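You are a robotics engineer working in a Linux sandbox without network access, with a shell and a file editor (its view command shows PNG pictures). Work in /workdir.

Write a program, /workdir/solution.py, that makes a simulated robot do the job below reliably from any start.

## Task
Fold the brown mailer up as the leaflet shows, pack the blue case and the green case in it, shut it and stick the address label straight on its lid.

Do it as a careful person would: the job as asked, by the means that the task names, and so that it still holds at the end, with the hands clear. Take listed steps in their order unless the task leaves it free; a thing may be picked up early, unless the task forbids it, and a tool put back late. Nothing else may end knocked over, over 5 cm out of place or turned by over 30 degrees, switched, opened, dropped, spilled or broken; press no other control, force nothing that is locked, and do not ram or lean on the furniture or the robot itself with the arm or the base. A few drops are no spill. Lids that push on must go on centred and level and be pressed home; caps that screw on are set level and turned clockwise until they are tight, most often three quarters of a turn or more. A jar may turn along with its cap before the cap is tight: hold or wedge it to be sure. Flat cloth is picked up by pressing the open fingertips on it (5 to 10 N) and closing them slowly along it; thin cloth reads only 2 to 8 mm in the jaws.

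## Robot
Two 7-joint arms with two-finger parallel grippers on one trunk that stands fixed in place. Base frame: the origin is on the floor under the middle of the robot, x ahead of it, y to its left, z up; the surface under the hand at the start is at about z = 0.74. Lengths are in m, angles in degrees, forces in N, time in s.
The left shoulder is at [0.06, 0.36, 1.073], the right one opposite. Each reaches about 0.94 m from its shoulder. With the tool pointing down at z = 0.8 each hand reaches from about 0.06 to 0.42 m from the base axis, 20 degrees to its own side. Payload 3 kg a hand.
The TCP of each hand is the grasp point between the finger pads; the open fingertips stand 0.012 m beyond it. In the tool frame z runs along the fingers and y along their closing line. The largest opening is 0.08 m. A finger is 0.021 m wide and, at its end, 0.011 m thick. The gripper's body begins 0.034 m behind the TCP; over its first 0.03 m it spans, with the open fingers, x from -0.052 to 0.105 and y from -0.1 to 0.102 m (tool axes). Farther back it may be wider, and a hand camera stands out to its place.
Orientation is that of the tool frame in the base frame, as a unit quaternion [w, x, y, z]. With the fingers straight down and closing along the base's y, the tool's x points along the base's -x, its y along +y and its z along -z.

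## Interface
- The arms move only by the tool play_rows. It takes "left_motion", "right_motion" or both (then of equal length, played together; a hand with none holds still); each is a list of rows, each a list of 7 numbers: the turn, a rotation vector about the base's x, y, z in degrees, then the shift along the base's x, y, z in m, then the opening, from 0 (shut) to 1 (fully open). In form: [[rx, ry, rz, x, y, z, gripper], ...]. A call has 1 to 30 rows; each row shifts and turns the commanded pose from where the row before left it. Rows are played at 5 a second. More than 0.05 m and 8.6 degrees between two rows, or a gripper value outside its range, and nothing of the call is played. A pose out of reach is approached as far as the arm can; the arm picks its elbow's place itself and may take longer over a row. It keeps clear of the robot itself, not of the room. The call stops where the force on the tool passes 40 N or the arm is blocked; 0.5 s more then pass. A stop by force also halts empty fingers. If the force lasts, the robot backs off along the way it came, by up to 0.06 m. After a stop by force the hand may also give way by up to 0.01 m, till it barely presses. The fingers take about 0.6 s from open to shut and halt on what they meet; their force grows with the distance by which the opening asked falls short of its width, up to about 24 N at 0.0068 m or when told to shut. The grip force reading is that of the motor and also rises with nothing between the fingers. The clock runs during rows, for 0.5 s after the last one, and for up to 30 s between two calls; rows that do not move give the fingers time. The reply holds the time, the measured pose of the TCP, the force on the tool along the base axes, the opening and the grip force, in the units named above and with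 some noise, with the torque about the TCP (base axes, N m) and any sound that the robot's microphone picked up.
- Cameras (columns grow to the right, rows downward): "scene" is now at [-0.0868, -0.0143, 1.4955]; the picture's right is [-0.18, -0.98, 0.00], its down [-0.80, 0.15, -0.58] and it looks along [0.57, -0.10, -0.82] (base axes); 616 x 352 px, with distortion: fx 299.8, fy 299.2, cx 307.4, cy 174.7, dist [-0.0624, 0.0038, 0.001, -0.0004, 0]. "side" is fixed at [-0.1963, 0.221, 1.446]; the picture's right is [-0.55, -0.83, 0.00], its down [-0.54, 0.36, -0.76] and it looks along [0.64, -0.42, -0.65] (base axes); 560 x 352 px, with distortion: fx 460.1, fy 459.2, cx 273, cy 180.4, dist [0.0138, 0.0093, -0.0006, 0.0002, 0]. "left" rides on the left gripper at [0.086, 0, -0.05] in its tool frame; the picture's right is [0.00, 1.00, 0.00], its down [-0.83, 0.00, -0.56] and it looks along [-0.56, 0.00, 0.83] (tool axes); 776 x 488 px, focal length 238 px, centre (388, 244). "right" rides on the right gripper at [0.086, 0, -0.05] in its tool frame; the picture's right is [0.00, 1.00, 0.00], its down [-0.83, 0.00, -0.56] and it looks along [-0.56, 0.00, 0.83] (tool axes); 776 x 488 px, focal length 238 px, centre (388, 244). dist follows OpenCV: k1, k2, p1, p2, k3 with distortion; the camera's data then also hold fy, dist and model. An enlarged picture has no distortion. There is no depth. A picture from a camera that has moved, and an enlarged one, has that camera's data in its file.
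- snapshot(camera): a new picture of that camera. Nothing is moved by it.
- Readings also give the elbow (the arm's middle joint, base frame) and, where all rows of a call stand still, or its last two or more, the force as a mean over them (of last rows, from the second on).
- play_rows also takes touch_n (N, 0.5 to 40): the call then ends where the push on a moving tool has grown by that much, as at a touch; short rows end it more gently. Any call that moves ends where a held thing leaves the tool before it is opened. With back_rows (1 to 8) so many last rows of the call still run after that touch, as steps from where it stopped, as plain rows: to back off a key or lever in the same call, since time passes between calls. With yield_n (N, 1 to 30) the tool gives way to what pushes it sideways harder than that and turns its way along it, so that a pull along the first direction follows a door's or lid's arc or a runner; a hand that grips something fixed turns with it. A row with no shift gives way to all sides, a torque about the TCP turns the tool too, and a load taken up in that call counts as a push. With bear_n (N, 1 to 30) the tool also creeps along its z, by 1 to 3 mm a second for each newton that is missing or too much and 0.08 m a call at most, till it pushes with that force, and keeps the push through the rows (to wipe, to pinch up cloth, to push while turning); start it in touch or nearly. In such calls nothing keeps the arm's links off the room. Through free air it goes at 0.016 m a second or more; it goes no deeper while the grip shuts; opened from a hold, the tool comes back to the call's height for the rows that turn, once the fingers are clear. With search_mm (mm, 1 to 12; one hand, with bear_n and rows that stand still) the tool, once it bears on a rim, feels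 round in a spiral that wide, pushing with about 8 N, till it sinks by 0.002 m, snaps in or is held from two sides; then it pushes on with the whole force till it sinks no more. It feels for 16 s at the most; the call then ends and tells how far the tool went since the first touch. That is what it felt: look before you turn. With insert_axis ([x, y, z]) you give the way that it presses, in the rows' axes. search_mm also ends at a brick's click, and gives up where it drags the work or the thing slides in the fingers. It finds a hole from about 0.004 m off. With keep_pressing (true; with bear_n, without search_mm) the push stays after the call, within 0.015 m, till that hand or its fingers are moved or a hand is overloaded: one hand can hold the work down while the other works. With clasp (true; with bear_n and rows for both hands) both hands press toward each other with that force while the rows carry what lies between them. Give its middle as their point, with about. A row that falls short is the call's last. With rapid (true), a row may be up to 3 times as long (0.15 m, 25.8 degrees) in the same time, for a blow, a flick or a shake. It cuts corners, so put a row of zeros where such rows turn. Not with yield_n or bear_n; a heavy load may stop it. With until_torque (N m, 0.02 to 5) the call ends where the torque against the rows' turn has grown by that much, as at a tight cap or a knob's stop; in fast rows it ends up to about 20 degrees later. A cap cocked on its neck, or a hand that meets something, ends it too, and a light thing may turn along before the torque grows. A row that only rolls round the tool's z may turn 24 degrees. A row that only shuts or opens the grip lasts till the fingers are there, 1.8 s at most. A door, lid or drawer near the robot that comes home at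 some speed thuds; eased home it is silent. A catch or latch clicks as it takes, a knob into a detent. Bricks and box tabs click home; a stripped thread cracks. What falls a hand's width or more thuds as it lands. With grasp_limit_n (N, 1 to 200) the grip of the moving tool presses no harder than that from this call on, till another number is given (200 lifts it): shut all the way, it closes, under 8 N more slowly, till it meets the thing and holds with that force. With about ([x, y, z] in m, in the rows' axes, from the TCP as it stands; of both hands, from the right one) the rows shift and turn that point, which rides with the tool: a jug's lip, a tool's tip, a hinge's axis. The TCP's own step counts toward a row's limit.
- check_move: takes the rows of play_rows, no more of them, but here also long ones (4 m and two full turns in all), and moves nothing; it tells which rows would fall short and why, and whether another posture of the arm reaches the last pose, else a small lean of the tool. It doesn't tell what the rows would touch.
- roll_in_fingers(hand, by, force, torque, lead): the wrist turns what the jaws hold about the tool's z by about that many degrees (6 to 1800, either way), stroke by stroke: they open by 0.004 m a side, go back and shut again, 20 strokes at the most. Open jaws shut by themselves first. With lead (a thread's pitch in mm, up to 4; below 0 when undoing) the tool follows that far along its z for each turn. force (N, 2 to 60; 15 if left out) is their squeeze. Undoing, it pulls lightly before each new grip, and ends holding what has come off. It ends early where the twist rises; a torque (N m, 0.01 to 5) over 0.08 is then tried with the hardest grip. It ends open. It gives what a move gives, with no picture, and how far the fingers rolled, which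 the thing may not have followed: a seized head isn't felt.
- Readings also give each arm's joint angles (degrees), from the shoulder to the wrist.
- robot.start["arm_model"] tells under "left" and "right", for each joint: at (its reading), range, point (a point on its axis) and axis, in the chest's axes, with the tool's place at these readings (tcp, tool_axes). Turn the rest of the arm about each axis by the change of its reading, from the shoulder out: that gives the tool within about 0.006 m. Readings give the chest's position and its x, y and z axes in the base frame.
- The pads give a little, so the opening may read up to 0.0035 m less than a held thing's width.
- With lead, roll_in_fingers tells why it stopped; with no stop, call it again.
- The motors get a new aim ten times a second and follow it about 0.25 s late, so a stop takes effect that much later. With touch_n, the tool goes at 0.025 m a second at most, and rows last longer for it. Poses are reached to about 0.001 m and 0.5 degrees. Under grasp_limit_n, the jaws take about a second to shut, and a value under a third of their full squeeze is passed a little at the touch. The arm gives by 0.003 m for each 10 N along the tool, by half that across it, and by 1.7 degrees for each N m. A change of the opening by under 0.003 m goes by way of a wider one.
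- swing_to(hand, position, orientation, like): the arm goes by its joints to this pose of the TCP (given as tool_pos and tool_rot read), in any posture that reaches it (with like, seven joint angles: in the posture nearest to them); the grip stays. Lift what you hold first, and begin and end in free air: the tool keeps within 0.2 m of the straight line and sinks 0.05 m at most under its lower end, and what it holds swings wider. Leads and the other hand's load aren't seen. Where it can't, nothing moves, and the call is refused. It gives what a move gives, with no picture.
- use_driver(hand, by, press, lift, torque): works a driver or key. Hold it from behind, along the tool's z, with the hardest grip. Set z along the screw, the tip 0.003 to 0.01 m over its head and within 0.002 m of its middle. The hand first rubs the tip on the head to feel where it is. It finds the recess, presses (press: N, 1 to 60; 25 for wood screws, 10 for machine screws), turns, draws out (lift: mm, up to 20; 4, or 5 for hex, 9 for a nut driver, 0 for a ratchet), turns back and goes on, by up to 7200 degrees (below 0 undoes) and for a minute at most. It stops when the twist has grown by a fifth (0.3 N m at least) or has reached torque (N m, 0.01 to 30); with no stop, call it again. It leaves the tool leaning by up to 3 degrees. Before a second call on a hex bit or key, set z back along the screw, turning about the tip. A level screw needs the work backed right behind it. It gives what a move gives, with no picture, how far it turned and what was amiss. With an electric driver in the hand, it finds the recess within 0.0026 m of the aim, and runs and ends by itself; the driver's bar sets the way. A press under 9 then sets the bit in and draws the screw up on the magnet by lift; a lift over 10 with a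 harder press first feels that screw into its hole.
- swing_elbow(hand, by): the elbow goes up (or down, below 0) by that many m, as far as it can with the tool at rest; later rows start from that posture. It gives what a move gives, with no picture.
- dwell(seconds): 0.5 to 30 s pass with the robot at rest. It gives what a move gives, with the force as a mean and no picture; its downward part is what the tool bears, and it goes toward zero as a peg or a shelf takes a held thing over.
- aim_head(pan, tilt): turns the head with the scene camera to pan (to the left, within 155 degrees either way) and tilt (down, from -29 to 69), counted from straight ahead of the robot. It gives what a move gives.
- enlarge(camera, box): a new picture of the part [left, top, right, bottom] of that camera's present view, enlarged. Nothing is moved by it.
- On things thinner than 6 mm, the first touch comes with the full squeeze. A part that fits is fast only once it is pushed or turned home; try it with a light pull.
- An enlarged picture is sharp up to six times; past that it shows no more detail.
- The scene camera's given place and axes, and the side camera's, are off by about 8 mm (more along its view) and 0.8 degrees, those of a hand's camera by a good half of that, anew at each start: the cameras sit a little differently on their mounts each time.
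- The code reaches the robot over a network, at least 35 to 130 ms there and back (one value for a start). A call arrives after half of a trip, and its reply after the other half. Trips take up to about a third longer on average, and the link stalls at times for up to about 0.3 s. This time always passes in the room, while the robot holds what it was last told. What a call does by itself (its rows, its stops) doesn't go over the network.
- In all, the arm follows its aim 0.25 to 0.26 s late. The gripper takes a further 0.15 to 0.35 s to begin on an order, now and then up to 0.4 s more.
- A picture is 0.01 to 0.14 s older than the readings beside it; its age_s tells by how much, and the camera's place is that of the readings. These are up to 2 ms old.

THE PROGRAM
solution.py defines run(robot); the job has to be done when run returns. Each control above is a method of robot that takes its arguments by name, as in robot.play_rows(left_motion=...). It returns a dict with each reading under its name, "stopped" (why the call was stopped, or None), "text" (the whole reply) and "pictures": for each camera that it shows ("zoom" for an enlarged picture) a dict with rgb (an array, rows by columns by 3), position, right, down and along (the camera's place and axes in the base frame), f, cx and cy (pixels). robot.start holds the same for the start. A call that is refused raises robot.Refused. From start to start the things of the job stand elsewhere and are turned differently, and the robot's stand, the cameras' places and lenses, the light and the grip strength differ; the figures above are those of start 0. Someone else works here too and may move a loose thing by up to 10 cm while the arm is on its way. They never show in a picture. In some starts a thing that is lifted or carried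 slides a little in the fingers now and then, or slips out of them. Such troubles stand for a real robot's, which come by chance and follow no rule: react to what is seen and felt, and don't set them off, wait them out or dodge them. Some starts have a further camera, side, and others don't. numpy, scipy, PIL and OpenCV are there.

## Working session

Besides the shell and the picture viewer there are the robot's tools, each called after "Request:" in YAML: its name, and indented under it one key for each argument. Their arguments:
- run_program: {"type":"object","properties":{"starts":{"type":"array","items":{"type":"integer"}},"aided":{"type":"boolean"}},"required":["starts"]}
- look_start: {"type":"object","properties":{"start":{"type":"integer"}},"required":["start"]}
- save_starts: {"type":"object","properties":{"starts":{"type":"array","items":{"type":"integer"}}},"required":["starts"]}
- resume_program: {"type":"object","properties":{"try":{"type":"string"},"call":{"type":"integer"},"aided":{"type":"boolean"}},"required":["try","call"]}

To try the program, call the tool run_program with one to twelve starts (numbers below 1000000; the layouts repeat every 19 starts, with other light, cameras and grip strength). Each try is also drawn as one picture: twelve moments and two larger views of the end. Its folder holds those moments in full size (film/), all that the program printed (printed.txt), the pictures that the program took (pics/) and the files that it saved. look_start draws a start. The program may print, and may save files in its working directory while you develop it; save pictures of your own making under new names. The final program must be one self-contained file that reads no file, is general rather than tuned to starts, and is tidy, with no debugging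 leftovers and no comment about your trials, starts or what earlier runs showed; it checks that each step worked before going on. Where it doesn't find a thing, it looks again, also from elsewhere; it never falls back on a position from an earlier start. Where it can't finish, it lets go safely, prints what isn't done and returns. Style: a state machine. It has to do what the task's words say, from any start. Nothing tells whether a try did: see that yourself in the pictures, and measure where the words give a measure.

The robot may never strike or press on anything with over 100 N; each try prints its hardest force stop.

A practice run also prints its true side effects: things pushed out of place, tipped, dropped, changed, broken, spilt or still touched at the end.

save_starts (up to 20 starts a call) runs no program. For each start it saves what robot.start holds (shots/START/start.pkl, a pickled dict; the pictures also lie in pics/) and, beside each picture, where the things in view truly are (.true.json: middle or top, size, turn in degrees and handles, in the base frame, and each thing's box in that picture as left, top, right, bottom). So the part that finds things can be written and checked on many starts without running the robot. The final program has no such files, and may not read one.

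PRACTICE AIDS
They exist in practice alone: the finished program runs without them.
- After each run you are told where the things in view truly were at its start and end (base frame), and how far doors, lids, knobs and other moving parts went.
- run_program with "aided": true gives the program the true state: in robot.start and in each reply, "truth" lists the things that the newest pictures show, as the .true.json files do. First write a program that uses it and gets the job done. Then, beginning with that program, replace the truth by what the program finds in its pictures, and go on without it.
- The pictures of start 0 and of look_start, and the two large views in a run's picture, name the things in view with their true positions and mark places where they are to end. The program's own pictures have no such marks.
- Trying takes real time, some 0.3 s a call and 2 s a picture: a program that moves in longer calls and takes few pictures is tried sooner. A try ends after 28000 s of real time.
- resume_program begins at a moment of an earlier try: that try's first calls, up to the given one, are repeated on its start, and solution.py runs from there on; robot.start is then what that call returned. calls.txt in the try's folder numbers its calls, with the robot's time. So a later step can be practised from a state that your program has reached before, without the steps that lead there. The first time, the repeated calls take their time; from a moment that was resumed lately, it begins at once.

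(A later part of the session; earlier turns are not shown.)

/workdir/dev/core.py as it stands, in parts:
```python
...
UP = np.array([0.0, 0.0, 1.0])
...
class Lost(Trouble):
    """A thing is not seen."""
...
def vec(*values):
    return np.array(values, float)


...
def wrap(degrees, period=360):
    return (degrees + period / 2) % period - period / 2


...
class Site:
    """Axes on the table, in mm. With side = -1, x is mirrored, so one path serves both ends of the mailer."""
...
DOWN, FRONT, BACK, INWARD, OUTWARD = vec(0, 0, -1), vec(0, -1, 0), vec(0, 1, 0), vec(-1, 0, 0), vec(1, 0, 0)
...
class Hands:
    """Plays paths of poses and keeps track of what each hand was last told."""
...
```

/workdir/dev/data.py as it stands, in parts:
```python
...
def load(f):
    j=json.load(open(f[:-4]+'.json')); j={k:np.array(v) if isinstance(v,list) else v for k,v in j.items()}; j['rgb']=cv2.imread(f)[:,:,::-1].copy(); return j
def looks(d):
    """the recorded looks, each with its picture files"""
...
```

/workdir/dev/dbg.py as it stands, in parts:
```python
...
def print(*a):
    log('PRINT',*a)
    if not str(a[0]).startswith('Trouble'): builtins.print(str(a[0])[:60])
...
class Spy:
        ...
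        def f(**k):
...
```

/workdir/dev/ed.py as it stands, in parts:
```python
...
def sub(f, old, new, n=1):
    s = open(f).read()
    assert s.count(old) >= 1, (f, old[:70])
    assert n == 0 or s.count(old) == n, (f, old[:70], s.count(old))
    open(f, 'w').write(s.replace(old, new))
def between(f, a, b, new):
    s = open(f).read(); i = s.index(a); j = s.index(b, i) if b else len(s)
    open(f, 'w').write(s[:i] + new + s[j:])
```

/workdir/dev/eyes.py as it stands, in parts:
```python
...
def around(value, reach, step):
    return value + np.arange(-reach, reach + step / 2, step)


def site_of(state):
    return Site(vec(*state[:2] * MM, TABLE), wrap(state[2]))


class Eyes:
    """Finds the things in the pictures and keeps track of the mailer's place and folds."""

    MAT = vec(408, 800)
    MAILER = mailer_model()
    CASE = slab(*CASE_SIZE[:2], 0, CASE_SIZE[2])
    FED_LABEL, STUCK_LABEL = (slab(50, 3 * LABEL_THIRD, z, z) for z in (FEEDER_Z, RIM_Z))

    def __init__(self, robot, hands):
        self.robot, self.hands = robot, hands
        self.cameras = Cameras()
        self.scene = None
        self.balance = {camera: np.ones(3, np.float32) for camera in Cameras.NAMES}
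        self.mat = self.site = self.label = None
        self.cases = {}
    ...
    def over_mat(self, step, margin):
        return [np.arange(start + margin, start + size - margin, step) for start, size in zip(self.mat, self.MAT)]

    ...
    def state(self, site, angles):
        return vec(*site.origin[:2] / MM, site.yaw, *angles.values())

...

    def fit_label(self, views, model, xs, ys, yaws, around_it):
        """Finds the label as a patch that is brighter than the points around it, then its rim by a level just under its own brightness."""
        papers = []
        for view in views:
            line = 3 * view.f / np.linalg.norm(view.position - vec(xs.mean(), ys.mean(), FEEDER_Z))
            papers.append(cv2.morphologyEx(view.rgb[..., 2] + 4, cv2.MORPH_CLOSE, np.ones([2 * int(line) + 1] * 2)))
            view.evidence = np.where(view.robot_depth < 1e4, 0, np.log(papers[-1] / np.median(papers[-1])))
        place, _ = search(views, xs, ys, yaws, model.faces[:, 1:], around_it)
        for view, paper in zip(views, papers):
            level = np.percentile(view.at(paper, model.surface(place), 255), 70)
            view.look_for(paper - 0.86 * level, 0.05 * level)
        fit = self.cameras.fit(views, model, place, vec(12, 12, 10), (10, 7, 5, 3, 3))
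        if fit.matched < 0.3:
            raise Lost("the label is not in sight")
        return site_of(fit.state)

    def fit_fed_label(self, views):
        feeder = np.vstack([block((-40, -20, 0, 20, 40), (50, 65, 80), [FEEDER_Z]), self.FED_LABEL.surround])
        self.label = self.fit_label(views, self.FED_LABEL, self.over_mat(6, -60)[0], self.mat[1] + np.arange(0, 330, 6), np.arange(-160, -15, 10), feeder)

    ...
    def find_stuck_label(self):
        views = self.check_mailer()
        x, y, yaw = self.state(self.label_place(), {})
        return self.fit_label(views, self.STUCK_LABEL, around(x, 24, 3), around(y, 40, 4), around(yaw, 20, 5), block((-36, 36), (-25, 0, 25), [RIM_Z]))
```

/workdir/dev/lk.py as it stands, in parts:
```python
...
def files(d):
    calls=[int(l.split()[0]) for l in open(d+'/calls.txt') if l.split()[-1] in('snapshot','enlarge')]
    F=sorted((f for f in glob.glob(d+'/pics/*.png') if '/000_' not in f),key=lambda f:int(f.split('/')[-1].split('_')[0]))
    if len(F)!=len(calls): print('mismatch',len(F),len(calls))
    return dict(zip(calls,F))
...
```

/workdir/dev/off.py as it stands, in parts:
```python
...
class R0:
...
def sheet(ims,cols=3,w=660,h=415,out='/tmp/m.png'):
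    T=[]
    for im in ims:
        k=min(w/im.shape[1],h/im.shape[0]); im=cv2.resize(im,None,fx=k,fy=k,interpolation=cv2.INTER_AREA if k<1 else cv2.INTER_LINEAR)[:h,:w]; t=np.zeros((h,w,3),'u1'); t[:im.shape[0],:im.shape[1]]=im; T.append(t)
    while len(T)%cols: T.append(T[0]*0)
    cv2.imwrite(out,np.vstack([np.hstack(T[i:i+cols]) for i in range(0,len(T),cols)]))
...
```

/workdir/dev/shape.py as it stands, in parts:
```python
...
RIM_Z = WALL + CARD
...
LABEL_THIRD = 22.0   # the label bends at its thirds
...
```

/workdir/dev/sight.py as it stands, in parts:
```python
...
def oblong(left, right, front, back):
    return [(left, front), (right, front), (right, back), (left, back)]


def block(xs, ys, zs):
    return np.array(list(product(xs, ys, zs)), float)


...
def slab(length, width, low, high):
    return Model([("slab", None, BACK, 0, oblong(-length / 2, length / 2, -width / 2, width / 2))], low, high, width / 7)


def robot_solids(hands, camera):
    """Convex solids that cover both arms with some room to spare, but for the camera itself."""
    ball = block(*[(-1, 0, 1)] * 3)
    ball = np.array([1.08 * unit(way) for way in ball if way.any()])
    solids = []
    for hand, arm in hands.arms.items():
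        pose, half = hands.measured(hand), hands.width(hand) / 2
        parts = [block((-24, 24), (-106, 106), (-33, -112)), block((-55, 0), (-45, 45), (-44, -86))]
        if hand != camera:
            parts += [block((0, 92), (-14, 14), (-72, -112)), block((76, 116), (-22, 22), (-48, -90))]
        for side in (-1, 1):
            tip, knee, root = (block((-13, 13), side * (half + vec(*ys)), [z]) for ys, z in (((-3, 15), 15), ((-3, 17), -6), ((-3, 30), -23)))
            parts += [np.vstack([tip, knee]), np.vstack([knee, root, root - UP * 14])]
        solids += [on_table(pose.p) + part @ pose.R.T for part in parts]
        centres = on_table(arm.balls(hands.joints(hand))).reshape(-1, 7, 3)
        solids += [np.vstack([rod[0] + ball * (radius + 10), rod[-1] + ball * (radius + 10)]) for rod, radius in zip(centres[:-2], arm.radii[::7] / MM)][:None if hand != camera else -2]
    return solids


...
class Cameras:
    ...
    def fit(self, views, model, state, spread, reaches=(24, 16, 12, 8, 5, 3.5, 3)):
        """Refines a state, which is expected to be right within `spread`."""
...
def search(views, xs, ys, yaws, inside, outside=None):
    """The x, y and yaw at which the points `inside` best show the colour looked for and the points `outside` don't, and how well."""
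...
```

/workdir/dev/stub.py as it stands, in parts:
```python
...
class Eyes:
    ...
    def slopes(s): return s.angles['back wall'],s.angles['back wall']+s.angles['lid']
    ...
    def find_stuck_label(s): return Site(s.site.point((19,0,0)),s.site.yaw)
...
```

```bash
cd /workdir/dev; mkdir -p old68; cp core.py kin.py shape.py sight.py eyes.py fold.py job.py dbg.py old68/; cat ed.py; cat rp.py; cat t11.py t5.py t4.py t.py; ls /workdir/data/068 /workdir/data/068/* | head -40
```

```text
import re
def sub(f, old, new, n=1):
    s = open(f).read()
    assert s.count(old) >= 1, (f, old[:70])
    assert n == 0 or s.count(old) == n, (f, old[:70], s.count(old))
    open(f, 'w').write(s.replace(old, new))
def between(f, a, b, new):
    s = open(f).read(); i = s.index(a); j = s.index(b, i) if b else len(s)
    open(f, 'w').write(s[:i] + new + s[j:])
"""rp.py dirs [first last] : replays the recorded looks through the eyes"""
from off import *
import pickle
def foreseen(l,prev,E):
    st,by=l['state'],l['by']; h='left' if st.startswith('LEFT') else 'right'; pb=prev['by'] if prev else ''; ps=prev['state'] if prev else ''; ph='left' if ps.startswith('LEFT') else 'right'
    if pb=='raise_flap':
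        return {'FRONT_FLAP':{'front wall':35},'TUCK_FLAP':{'tuck flap':38,'lid':0,'back wall':0}}.get(ps) or {ph+' wall top':15,ph+' inner wall':20,ph+' outer wall':0}
    if pb=='pinch_tuck': return {'back wall':68,'lid':8,'tuck flap':0}
    if pb=='crease_wall':
        w='back' if ps=='BACK_WALL' else 'front'; return {w+' wall':82,'left %s ear'%w:-14,'right %s ear'%w:-14,**({'lid':5,'left lid wing':0,'right lid wing':0} if w=='back' else {})}
    if pb=='nudge_back_wall': return {'back wall':85}
    if pb=='fold_ear': return {ph+(' front ear' if E.angles[ph+' front ear']<65 else ' back ear'):92}
    if pb=='roll_side': return {ph+' outer wall':90,ph+' wall top':95,ph+' inner wall':85}
    if pb=='pack_case': return {'lid':-14}
    if pb=='fold_wing': return {ph+' lid wing':98,'lid':0}
    if pb=='crease_tuck': return {'tuck flap':52,'lid':5}
    if pb=='tip_lid': return {'lid':93,'tuck flap':92}
    return {}
class Rep(Eyes):
    def picture(s,camera,about,radius): return load(next(f for f in s.l['files'] if cam(f)==camera))
    def views(s,*a,**k): s.V=Eyes.views(s,*a,**k); return s.V
def one(d,first=0,last=999,show=()):
    L=looks(d); H=hands_of(L); E=Rep(None,H); prev=None; out=[]; ims=[]; t0=time.time(); rows=[]
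    for i,l in enumerate(L['looks'][:last+1]):
        E.l=l; H.reply=l['reply']
        if l['kind']!='mailer' : continue
        T=tstate(l); err=''
        try:
            if i==0: E.survey()
            else:
                if len(rows)>1 and rows[-1]['state']!=rows[-2]['state'] and rows[-1]['state']!='RIGHT_WALL' or l['state']!=prev['state']: E.settle()
                E.foresee(foreseen(l,prev,E))
                if prev['state']=='ARRANGE' or prev['by']=='draw':
                    P=tstate(prev); E.site=site_of(E.state(E.site,{})+(T-P)[:3]*[.8,.8,0]+[0,0,.85*wrap(T[2]-P[2])])
                E.check_mailer()
        except Trouble as t: err=str(t)
        if err and (i==0 or all(r['err'] for r in rows[-3:])): out.append('%s LOST %d %s'%(d,i,err)); return out,rows
        prev=l; S=E.site; e=np.r_[site_of(T).local(S.origin)[:2],wrap(S.yaw-T[2])]
        A={n:(E.angles[n],l['angles'][n]) for n in l['fresh']}
        rows.append(dict(i=i,state=l['state'],by=l['by'],e=e,A=A,m=E.fit.matched,err=err))
        if i>=first: out.append('%3d %-10s %-12s m%.2f e%s %s %s'%(i,l['state'],l['by'][:12],E.fit.matched,e,' '.join('%s=%.0f(%.0f)'%(short(n),*a) for n,a in A.items() if abs(a[0]-a[1])>4),err))
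        if i in show:
            E.cameras.correct(E.V); ims+=[draw(v,M,E.fit.state,draw(v,M,T,col=(0,0,255))) for v in E.V]
    out.append('%s cams %s  %.1fs/look'%(d,E.cameras.errors,(time.time()-t0)/len(rows)))
    if ims: sheet(ims)
    return out,rows
if __name__=='__main__':
    if sys.argv[1]=='all':
        from multiprocessing import Pool
        R={}; DIRS=[d for d in DIRS if len(sys.argv)<3 or d[8:] in sys.argv[2].split(',')]
        for d,r in zip(DIRS,Pool(2).imap(one,DIRS)): R[d]=r; pickle.dump(R,open('/tmp/rp.pkl','wb'))
    else: print('\n'.join(one('../data/'+sys.argv[1],*map(eval,sys.argv[2:]))[0]))
from t import *
import mock,t
def ear(far,dx,end,wall=80,dy=0,sweep=None,z=35):
    mock.MU[0]=.9
    def at_ear(self,end,x,y,width,inner=False):
        return self.grip((EAR_X+x,end*(WALL_Y+6+y),z),leaning(OUTWARD,np.interp(x,[-11,26],[67.5,far])),UP,width,FRONT*end,inner*(width+FINGER)/2)
    if far: Worker.at_ear=at_ear
    if sweep: t.SWEEP=sweep
    r,L,R=setup((dx,dy,0),sets=dict(fw=wall+4,bw=wall+4,lid=4,rfe=92 if end>0 else -13,rbe=-13,lbe=-13,lfe=-13),dahl=0)
    with contextlib.redirect_stdout(io.StringIO()): L.hold('flap'); r.log('held')
    try: R.fold_ear(end)
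    except Trouble as e: print('TROUBLE',e,end=' ')
    r.step(.5); a=r.ang(); n='rbe' if end>0 else 'rfe'; w='bw' if end>0 else 'fw'; i=r.J.index
    print('%s=%.0f(%.0f) %s=%.0f(%.0f)'%(n,a[n],r.hi[i(n)],w,a[w],r.hi[i(w)]),' '.join('%s:%.0f'%kv for kv in r.touch.items() if kv[1]>.15 and kv[0][0]=='R'))
if __name__=='__main__': par(ear,eval(sys.argv[1]))
from t4 import *
import t
def go2(roof,err,mu,gain,tuck,lid):
    t.ROOF=roof; go(err,mu,gain,0,tuck=tuck,lid=lid)
par(go2,eval(sys.argv[1]))
from t import *
import mock
def tip(r):
    m,d=r.m,r.d; b=m.body('tuck').id; B=m.body('base').id
    p=d.xpos[b]+d.xmat[b].reshape(3,3)@[0,.242,0]; return (d.xmat[B].reshape(3,3).T@(p-d.xpos[B])*1000)[1:]+[0,1.5]
def make(err=(0,0,0),mu=.85,gain=1,tuck=52,lid=-5,**k):
    mock.MU[0]=mu
    S=dict(fw=76,bw=76,lid=lid,tuck=tuck,rfe=88,lfe=88,rbe=88,lbe=88,row=47,low=47,rwt=47,lwt=47,riw=58,liw=58,rw=97,lw=97)
    r,L,R=setup(err,sets=S,now=dict(fw=89,bw=89,row=89.5,low=89.5,rwt=90,lwt=90,riw=90.5,liw=90.5),cases=[(.504,0,.7512,-90),(.504,0,.7674,-90)],gain=gain)
    r.peak[r.J.index('tuck')]=110; r.peak[r.J.index('lid')]=max(40,lid*2)
    def log(t):
        a=r.ang(); T=r.truth()[0]
        print('%-14s fw%.0f bw%.0f slope%.0f tuck%.0f tip%s box %.0f %.0f yaw%.0f tilt%.0f'%(t,a['fw'],a['bw'],a['bw']+a['lid'],a['tuck'],tip(r).round(),T['centre'][0]*1000-500,T['centre'][1]*1000,T['yaw']+90,T['tilt']),' '.join('%s:%.0f'%kv for kv in r.touch.items() if kv[1]>.5)); r.touch={}
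    r.log=log; return r,L,R
def go(err,mu,gain=1,v=0,**k):
    r,L,R=make(err,mu,gain,**k); L.hold("wall's edge"); VERB[0]=v
    if R.eyes.slopes()[1]>118: R.reopen_lid(); r.log('reopened')
    back=R.tip_lid(); r.log('tipped'); 
    mv=R.move; n=[0]
    def move(*a,**k):
        mv(*a,**k); n[0]+=1
        if n[0] in(1,2) and not v: r.log(('down','freed')[n[0]-1])
    R.move=move; R.tuck_in(*back); VERB[0]=0; r.log('in'); R.press_lid(); L.let_go(); r.step(1); r.log('end')
if __name__=='__main__': par(go,eval(sys.argv[1]))
"""harness: exec library + mock"""
import sys,io,contextlib,re; sys.path.insert(0,'/workdir/dev')
from mock import Mock,FULL
for f in('core.py','kin.py','shape.py','fold.py'): exec(compile(open('/workdir/dev/'+f).read(),f,'exec'))
np.set_printoptions(precision=1,suppress=True,linewidth=200)
class MockEyes:
    def __init__(s,r,err): s.r=r; s.err=err; s.check_mailer()
    def check_mailer(s):
        t=s.r.truth()[0]; S=Site(vec(*t['centre'][:2],.74),t['yaw']); s.site=Site(S.point((*s.err[:2],0)),S.yaw+s.err[2]); s.angles={FULL[k]:v for k,v in s.r.ang().items()}
    def foresee(s,*g): pass
    def foresee_move(s,*a): pass
    def label_place(s): return Site(s.site.point((19,0,0)),s.site.yaw)
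    def slopes(s): return s.angles['back wall'],s.angles['back wall']+s.angles['lid']
    def case(s,i): t=s.r.truth()[1+i]; return Site(vec(*t['centre'][:2],.74),t['yaw'])
def simple_swing(self,hand,pose,*later): self.swing_to(hand,pose,np.zeros(7))
Hands.swing=simple_swing; REC=[]
_play=Hands.play; VERB=[0]
def play(self,paths,*a,**k):
    f=sys._getframe(1)
    while f.f_code.co_name in('move','move_both','bear','play','carry'): f=f.f_back
    for h,p in paths.items(): REC.extend((h,f.f_code.co_name,x,None) for x in p)
    out=_play(self,paths,*a,**k)
    if VERB[0] and f.f_code.co_name not in('travel','fly_over','hold','land','let_go'): self.robot.log('%s:%d w%.1f'%(f.f_code.co_name[:9],f.f_lineno,self.width(next(iter(paths)))))
    return out
Hands.play=play
def setup(err=(0,0,0),**kw):
    r=Mock(c=(.5,0),yaw=-90,edge=.2,**kw); H=Hands(r); E=MockEyes(r,err); G.r=r; G.E=E; return r,Worker(H,E,'left'),Worker(H,E,'right')
class G: pass
def par(f,jobs):
    import multiprocessing as mp
    global _w
    def _w(j):
        o=io.StringIO()
        with contextlib.redirect_stdout(o):
            try: f(*j)
            except Trouble as e: print('TROUBLE',e); G.r.log('x')
        return '%s\n%s'%(j,o.getvalue())
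    with mp.Pool(2) as p:
        for s in p.imap(_w,jobs): print(s,end='',flush=True)
def boxed(err=(0,0,0),packed=False,cases=(),now={},**sets):
    S=dict(fw=76,bw=76,lid=12,tuck=-8,rfe=88,lfe=88,rbe=88,lbe=88,row=47,low=47,rwt=47,lwt=47,riw=58,liw=58); S.update(sets)
    r,L,R=setup(err,sets=S,now={**dict(fw=89,bw=89,row=89.5,low=89.5,rwt=90,lwt=90,riw=90.5,liw=90.5),**now},cases=[(.504,0,.7512,-90),(.504,0,.7674,-90)] if packed else cases)
    log=r.log
    def short(t):
        o=io.StringIO()
        with contextlib.redirect_stdout(o): log(t)
        print(re.sub(r' ([lr]([fb]e|ow|wt|iw))=\S+|latch','',o.getvalue()),end='')
    r.log=short; return r,L,R
/workdir/data/068:
068_start19
068_start20
068_start22
068_start24
068_start25
068_start26
068_start28
068_start32
068_start33
068_start34
068_start35
068_start4

/workdir/data/068/068_start19:
calls.txt
film
film.png
log.txt
looks.pkl
pics
printed.txt
solution.py

/workdir/data/068/068_start20:
calls.txt
film
film.png
log.txt
looks.pkl
pics
printed.txt
solution.py

/workdir/data/068/068_start22:
calls.txt
film
film.png
log.txt
looks.pkl
```

```bash
cd /workdir/dev; cat > /tmp/e.py <<'EOF'
from ed import *
# eyes: the label's height is part of its state
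sub('sight.py','''def robot_solids(hands, camera):''','''class Sheet(Model):
    """A level sheet. Its state is x, y, yaw and how far it lies over the given height."""

    def __init__(self, length, width, height):
        super().__init__([("sheet", None, BACK, 0, oblong(-length / 2, length / 2, -width / 2, width / 2))], height, height, width / 7)

    def frames(self, state):
        turns, shifts = super().frames(state[:3])
        return turns, shifts + UP * state[3]

    def outline(self, state):
        points, directions, motion = super().outline(state)
        return points, directions, np.concatenate([motion, np.broadcast_to(UP, (len(points), 1, 3))], axis=1)


def robot_solids(hands, camera):''')
sub('eyes.py','(slab(50, 3 * LABEL_THIRD, z, z) for z in','(Sheet(50, 3 * LABEL_THIRD, z) for z in')
sub('eyes.py','''    def fit_label(self, views, model, xs, ys, yaws, around_it):
        """Finds the label as a patch that is brighter than the points around it, then its rim by a level just under its own brightness."""''',
'''    def fit_label(self, views, model, xs, ys, yaws, around_it, unsure):
        """Finds the label as a patch that is brighter than the points around it, then its rim by a level just under its own brightness.

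        Returns its site and by how much it lies too high; `unsure` is how far off its height may be.
        """''')
sub('eyes.py','''        place, _ = search(views, xs, ys, yaws, model.faces[:, 1:], around_it)
''','''        place = np.r_[search(views, xs, ys, yaws, model.faces[:, 1:], around_it)[0], 0]
''')
sub('eyes.py','vec(12, 12, 10), (10, 7, 5, 3, 3))','vec(12, 12, 10, unsure), (10, 7, 5, 3, 3))')
sub('eyes.py','''            raise Lost("the label is not in sight")
        return site_of(fit.state)''','''            raise Lost("the label is not in sight")
        return site_of(fit.state), fit.state[3]''')
sub('eyes.py','''        self.label = self.fit_label(views, self.FED_LABEL, self.over_mat(6, -60)[0], self.mat[1] + np.arange(0, 330, 6), np.arange(-160, -15, 10), feeder)''',
'''        region = self.over_mat(6, -60)[0], self.mat[1] + np.arange(0, 330, 6), np.arange(-160, -15, 10)
        self.label, _ = self.fit_label(views, self.FED_LABEL, *region, feeder, 0.1)''')
sub('eyes.py','''        return self.fit_label(views, self.STUCK_LABEL, around(x, 24, 3), around(y, 40, 4), around(yaw, 20, 5), block((-36, 36), (-25, 0, 25), [RIM_Z]))''',
'''        region = around(x, 24, 3), around(y, 40, 4), around(yaw, 20, 5)
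        return self.fit_label(views, self.STUCK_LABEL, *region, block((-36, 36), (-25, 0, 25), [RIM_Z]), 10)''')
EOF
PYTHONPATH=. python /tmp/e.py; cat off.py; cat lk.py; cat v9.py
```

```text
"""offline helpers"""
import os; os.environ['OMP_NUM_THREADS']=os.environ['OPENBLAS_NUM_THREADS']='1'
import glob,sys,time
from data import *
for f in 'core kin shape sight eyes'.split():
    if os.path.exists(f+'.py'): exec(compile(open(f+'.py').read(),f+'.py','exec'))
cv2.setNumThreads(1); np.set_printoptions(precision=1,suppress=True,linewidth=220)
M=mailer_model()
def short(n): return {'lid':'lid','tuck flap':'tuck'}.get(n,''.join(w[0] for w in n.split()))
class R0:
    def __init__(s,model,reply): s.start=dict(reply,arm_model=model)
def hands_of(L): return Hands(R0(L['model'],L['looks'][0]['reply']))
def tstate(l): return vec(*l['site'][0][:2]*1000,l['site'][1],*[l['angles'][n] for n in M.names[1:]])
def cam(f): return {'zoom':'scene'}.get(f.split('_')[-1][:-4],f.split('_')[-1][:-4])
def draw(v,model,state,im=None,col=(0,255,0)):
    if im is None: im=np.clip(255*(v.rgb/max(60,np.percentile(v.rgb,99)))**.8,0,255).astype('u1')[...,::-1].copy(); m=v.robot_depth<1e4; im[m]=im[m]*.7+[70,0,0]
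    c,_=cv2.findContours(v.silhouette(model.solids(state)),cv2.RETR_LIST,cv2.CHAIN_APPROX_NONE); cv2.drawContours(im,c,-1,col,1); return im
def sheet(ims,cols=3,w=660,h=415,out='/tmp/m.png'):
    T=[]
    for im in ims:
        k=min(w/im.shape[1],h/im.shape[0]); im=cv2.resize(im,None,fx=k,fy=k,interpolation=cv2.INTER_AREA if k<1 else cv2.INTER_LINEAR)[:h,:w]; t=np.zeros((h,w,3),'u1'); t[:im.shape[0],:im.shape[1]]=im; T.append(t)
    while len(T)%cols: T.append(T[0]*0)
    cv2.imwrite(out,np.vstack([np.hstack(T[i:i+cols]) for i in range(0,len(T),cols)]))
DIRS=sorted(glob.glob('../data/*'))
"""lk.py run start look[,look..] [cams] : pictures of looks"""
import sys,glob,pickle,cv2,numpy as np
def files(d):
    calls=[int(l.split()[0]) for l in open(d+'/calls.txt') if l.split()[-1] in('snapshot','enlarge')]
    F=sorted((f for f in glob.glob(d+'/pics/*.png') if '/000_' not in f),key=lambda f:int(f.split('/')[-1].split('_')[0]))
    if len(F)!=len(calls): print('mismatch',len(F),len(calls))
    return dict(zip(calls,F))
if __name__=='__main__':
    d='/workdir/runs/%s_start%s'%tuple(sys.argv[1:3]); d=d if glob.glob(d+'/pics/*.png') else '/workdir/data/%s/%s'%(sys.argv[1],d.split('/')[-1]); M=files(d); L=pickle.load(open(d+'/looks.pkl','rb'))['looks']; cams=sys.argv[4].split(',') if len(sys.argv)>4 else('left','right','zoom','scene')
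    ims=[]
    for i in map(int,sys.argv[3].split(',')):
        for n,c in L[i]['pics']:
            if c in cams:
                im=cv2.resize(cv2.imread(M[n]),(660,415)); im=(255*(im/max(60,np.percentile(im,99))).clip(0,1)**.8).astype('u1'); cv2.putText(im,'%d %s'%(i,M[n].split('/')[-1]),(4,16),0,.5,(0,255,255),1); ims.append(im)
    k=min(3,len(ims)) if len(ims)!=4 else 2; ims+=[ims[0]*0]*(-len(ims)%k); cv2.imwrite('/tmp/m.png',np.vstack([np.hstack(ims[i:i+k]) for i in range(0,len(ims),k)]))
from rp import *
def go(d):
    L=looks(d); H=hands_of(L); E=Rep(None,H); out=[]
    l=L['looks'][0]; E.l=l; H.reply=l['reply']; E.survey()
    for i,l in enumerate(L['looks']):
        if l['kind']=='mailer' and (l['state']=='PACK'):
            E.l=l; H.reply=l['reply']; T=tstate(l); E.site=site_of(T); E.angles=dict(zip(E.angles,T[3:])); E.bent=set(E.angles)
            try: s=[E.share_in_box(c) for c in CASES]
            except Trouble: continue
            S=site_of(T); cs={tuple(S.local(vec(*t['centre'])).round().astype(int).tolist())+(t['tilt'],) for t in l['truth'] if t['name']=='case'}
            out.append('%s %d %s %.2f %.2f %s'%(d[8:],i,l['by'],*s,[c for c in cs if abs(c[0])<120 and abs(c[1])<100]))
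    return out
from multiprocessing import Pool
for r in Pool(2).imap(go,[d for d in DIRS if '065' in d or '064_start13' in d]): print('\n'.join(r))
```

```bash
cd /workdir/dev; cat > re2.py <<'EOF'
"""replay of recorded looks (new format)"""
from off import *
import pickle,json
from lk import files
def loadpic(f):
    P=json.load(open(f[:-4]+'.json')); P={k:(np.array(v) if isinstance(v,list) else v) for k,v in P.items()}; P['rgb']=cv2.imread(f)[...,::-1].copy(); return P
class Rep(Eyes):
    def picture(s,camera,about,radius):
        for i,(n,c) in enumerate(s.todo):
            if {'zoom':'scene'}.get(c,c)==camera: s.todo.pop(i); return load(s.F[n])
        raise Exception('no picture '+camera)
    def views(s,*a,**k): s.V=Eyes.views(s,*a,**k); return s.V
def eyes_at(d,L,i,F=None):
    l=L['looks'][i]; H=Hands(R0(L['model'],l['reply'])); E=Rep(None,H); b=pickle.loads(pickle.dumps(l['before'])); E.F=F or files(d); E.todo=list(l['pics'])
    E.site=b['site'] and Site(*b['site']); E.angles=b['angles']; E.ranges=b['ranges']; E.bent=b['bent']; E.cameras.errors=b['errors']; E.cameras.covariance=b['cov']; E.balance=b['balance']; E.mat=b['mat']
    E.cases={k:Site(*v) for k,v in b['cases'].items()}; E.label=b['label'] and Site(*b['label']); return E,l
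EOF
cat > v10.py <<'EOF'
from re2 import *
def go(d):
    L=pickle.load(open(d+'/looks.pkl','rb')); F=files(d); out=[]
    for i,l in enumerate(L['looks']):
        if l['kind']=='find_stuck_label':
            E,l=eyes_at(d,L,i,F); S,h=E.find_stuck_label(); c=[x for x in l['truth'] if x['name']=='address label'][0]
            out.append('%s %d %s rise %.1f true %.1f tilt %s err %s %.1f slope %.0f'%(d[-8:],i,l['state'],h,c['centre'][2]*1000-740-RIM_Z,c['tilt'],S.origin[:2]*1000-vec(*c['centre'][:2])*1000,wrap(S.yaw-c['yaw'],180),E.slopes()[1]))
    return out
from multiprocessing import Pool
for r in Pool(2).imap(go,sorted(glob.glob(sys.argv[1]))):
    if r: print('\n'.join(r))
EOF
cat data.py; python v10.py '/workdir/data/068/*'
```

```text
import glob,os,json,pickle,cv2,numpy as np
def files(d):
    """call number -> picture file"""
    calls=[int(l.split()[0]) for l in open(d+'/calls.txt') if l.split()[-1] in('snapshot','enlarge')]
    fs=sorted((int(os.path.basename(f).split('_')[0]),f) for f in glob.glob(d+'/pics/*.png')); fs=[f for n,f in fs if n]
    assert len(fs)==len(calls),(d,len(fs),len(calls)); return dict(zip(calls,fs))
def load(f):
    j=json.load(open(f[:-4]+'.json')); j={k:np.array(v) if isinstance(v,list) else v for k,v in j.items()}; j['rgb']=cv2.imread(f)[:,:,::-1].copy(); return j
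def looks(d):
    """the recorded looks, each with its picture files"""
    L=pickle.load(open(d+'/looks.pkl','rb')); F=files(d)
    refused=[int(l.split()[0]) for l in open(d+'/log.txt') if 'REFUSED' in l]
    listed=sum(1 for _ in open(d+'/calls.txt'))
    for l in L['looks']:
        l['files']=[]
        for n,c in l['pics']:
            for m in (n,n-sum(r<n for r in refused)):
                if m in F and F[m].endswith(c+'.png'): break
            l['files'].append(F.get(m))
        n=l['pics'][0][0] if l['pics'] else 0; k=sum(r<n for r in refused)
        if k: l['files']=[F.get(n-k) for n,c in l['pics']]
    return L
_start19 96 LABEL rise -0.7 true -1.0 tilt 1 err [0.4 1. ] 0.2 slope 172
_start19 97 PRESS rise -0.4 true -1.0 tilt 1 err [-0.6  0.3] 0.8 slope 172multiprocessing.pool.RemoteTraceback: 
"""
Traceback (most recent call last):
  File "/workdir/dev/v10.py", line 6, in go
    E,l=eyes_at(d,L,i,F); S,h=E.find_stuck_label(); c=[x for x in l['truth'] if x['name']=='address label'][0]
                              ~~~~~~~~~~~~~~~~~~^^
  File "eyes.py", line 261, in find_stuck_label
    views = self.check_mailer()
  File "eyes.py", line 185, in check_mailer
    views = self.views(Cameras.NAMES, on_table(self.site.point((0, 30, 50))))
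  File "/workdir/dev/re2.py", line 12, in views
    def views(s,*a,**k): s.V=Eyes.views(s,*a,**k); return s.V
                             ~~~~~~~~~~^^^^^^^^^^
  File "eyes.py", line 47, in views
    views = [View(camera, self.picture(camera, about, radius), self.cameras.errors[self.cameras.columns(camera)], robot_solids(self.hands, camera))
                          ~~~~~~~~~~~~^^^^^^^^^^^^^^^^^^^^^^^
  File "/workdir/dev/re2.py", line 10, in picture
    if {'zoom':'scene'}.get(c,c)==camera: s.todo.pop(i); return load(s.F[n])
                                                                     ~~~^^^
KeyError: 779
"""

The above exception was the direct cause of the following exception:

Traceback (most recent call last):
  File "/workdir/dev/v10.py", line 10, in <module>
    for r in Pool(2).imap(go,sorted(glob.glob(sys.argv[1]))):
             ~~~~~~~~~~~~^^^^^^^^^^^^^^^^^^^^^^^^^^^^^^^^^^^
KeyError: 779
```

```bash
cd /workdir/dev; cat > /tmp/e.py <<'EOF'
from ed import *
sub('re2.py','from lk import files\n','')
between('re2.py','def loadpic','class Rep','')
sub('re2.py','for i,(n,c) in enumerate(s.todo):','for i,((n,c),f) in enumerate(s.todo):')
sub('re2.py','load(s.F[n])','load(f)')
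sub('re2.py',"E.F=F or files(d); E.todo=list(l['pics'])","E.todo=list(zip(l['pics'],l['files']))")
sub('v10.py',"L=pickle.load(open(d+'/looks.pkl','rb')); F=files(d); out=[]","L=looks(d); F=None; out=[]")
EOF
PYTHONPATH=. python /tmp/e.py; python v10.py '/workdir/data/068/*'
```

```text
_start19 96 LABEL rise -0.7 true -1.0 tilt 1 err [0.4 1. ] 0.2 slope 172
_start19 97 PRESS rise -0.4 true -1.0 tilt 1 err [-0.6  0.3] 0.8 slope 172
_start20 98 LABEL rise 3.6 true 5.0 tilt 6 err [-0.5 -0.1] -0.6 slope 173
_start20 99 PRESS rise 3.2 true 5.0 tilt 6 err [ 1.5 -0.2] -0.1 slope 172
_start22 104 LABEL rise -3.6 true -1.0 tilt 3 err [1.7 0.8] -0.8 slope 174
_start22 105 PRESS rise -2.5 true -1.0 tilt 1 err [1.1 1.1] 0.5 slope 172
_start24 90 LABEL rise 5.6 true 5.0 tilt 7 err [1.3 0.9] 0.1 slope 170
_start24 91 PRESS rise 3.9 true 6.0 tilt 7 err [1.2 0.5] 0.1 slope 170
_start26 112 LABEL rise 0.3 true 1.0 tilt 1 err [-0.6  0.3] -0.2 slope 170
_start26 113 PRESS rise 2.7 true 2.0 tilt 3 err [-0.6  1.2] -0.1 slope 170
_start32 100 LABEL rise 0.4 true 1.0 tilt 1 err [0.7 0.4] 0.5 slope 172
_start32 101 PRESS rise 1.1 true 2.0 tilt 2 err [-0.   0.4] 0.3 slope 171
_start33 96 LABEL rise 4.1 true 8.0 tilt 9 err [-0.9 -0.2] -1.9 slope 170
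_start33 97 PRESS rise 7.4 true 7.0 tilt 8 err [0.  0.9] -2.0 slope 170
_start35 90 LABEL rise 4.7 true 6.0 tilt 7 err [0.6 0.5] -0.0 slope 172
_start35 91 PRESS rise 5.0 true 6.0 tilt 7 err [2.5 0.4] 0.9 slope 172
8_start4 106 LABEL rise -0.0 true -1.0 tilt 1 err [-0.7  0.5] 0.1 slope 174
8_start4 107 PRESS rise -2.7 true -1.0 tilt 1 err [1.2 0.4] 0.3 slope 173
```

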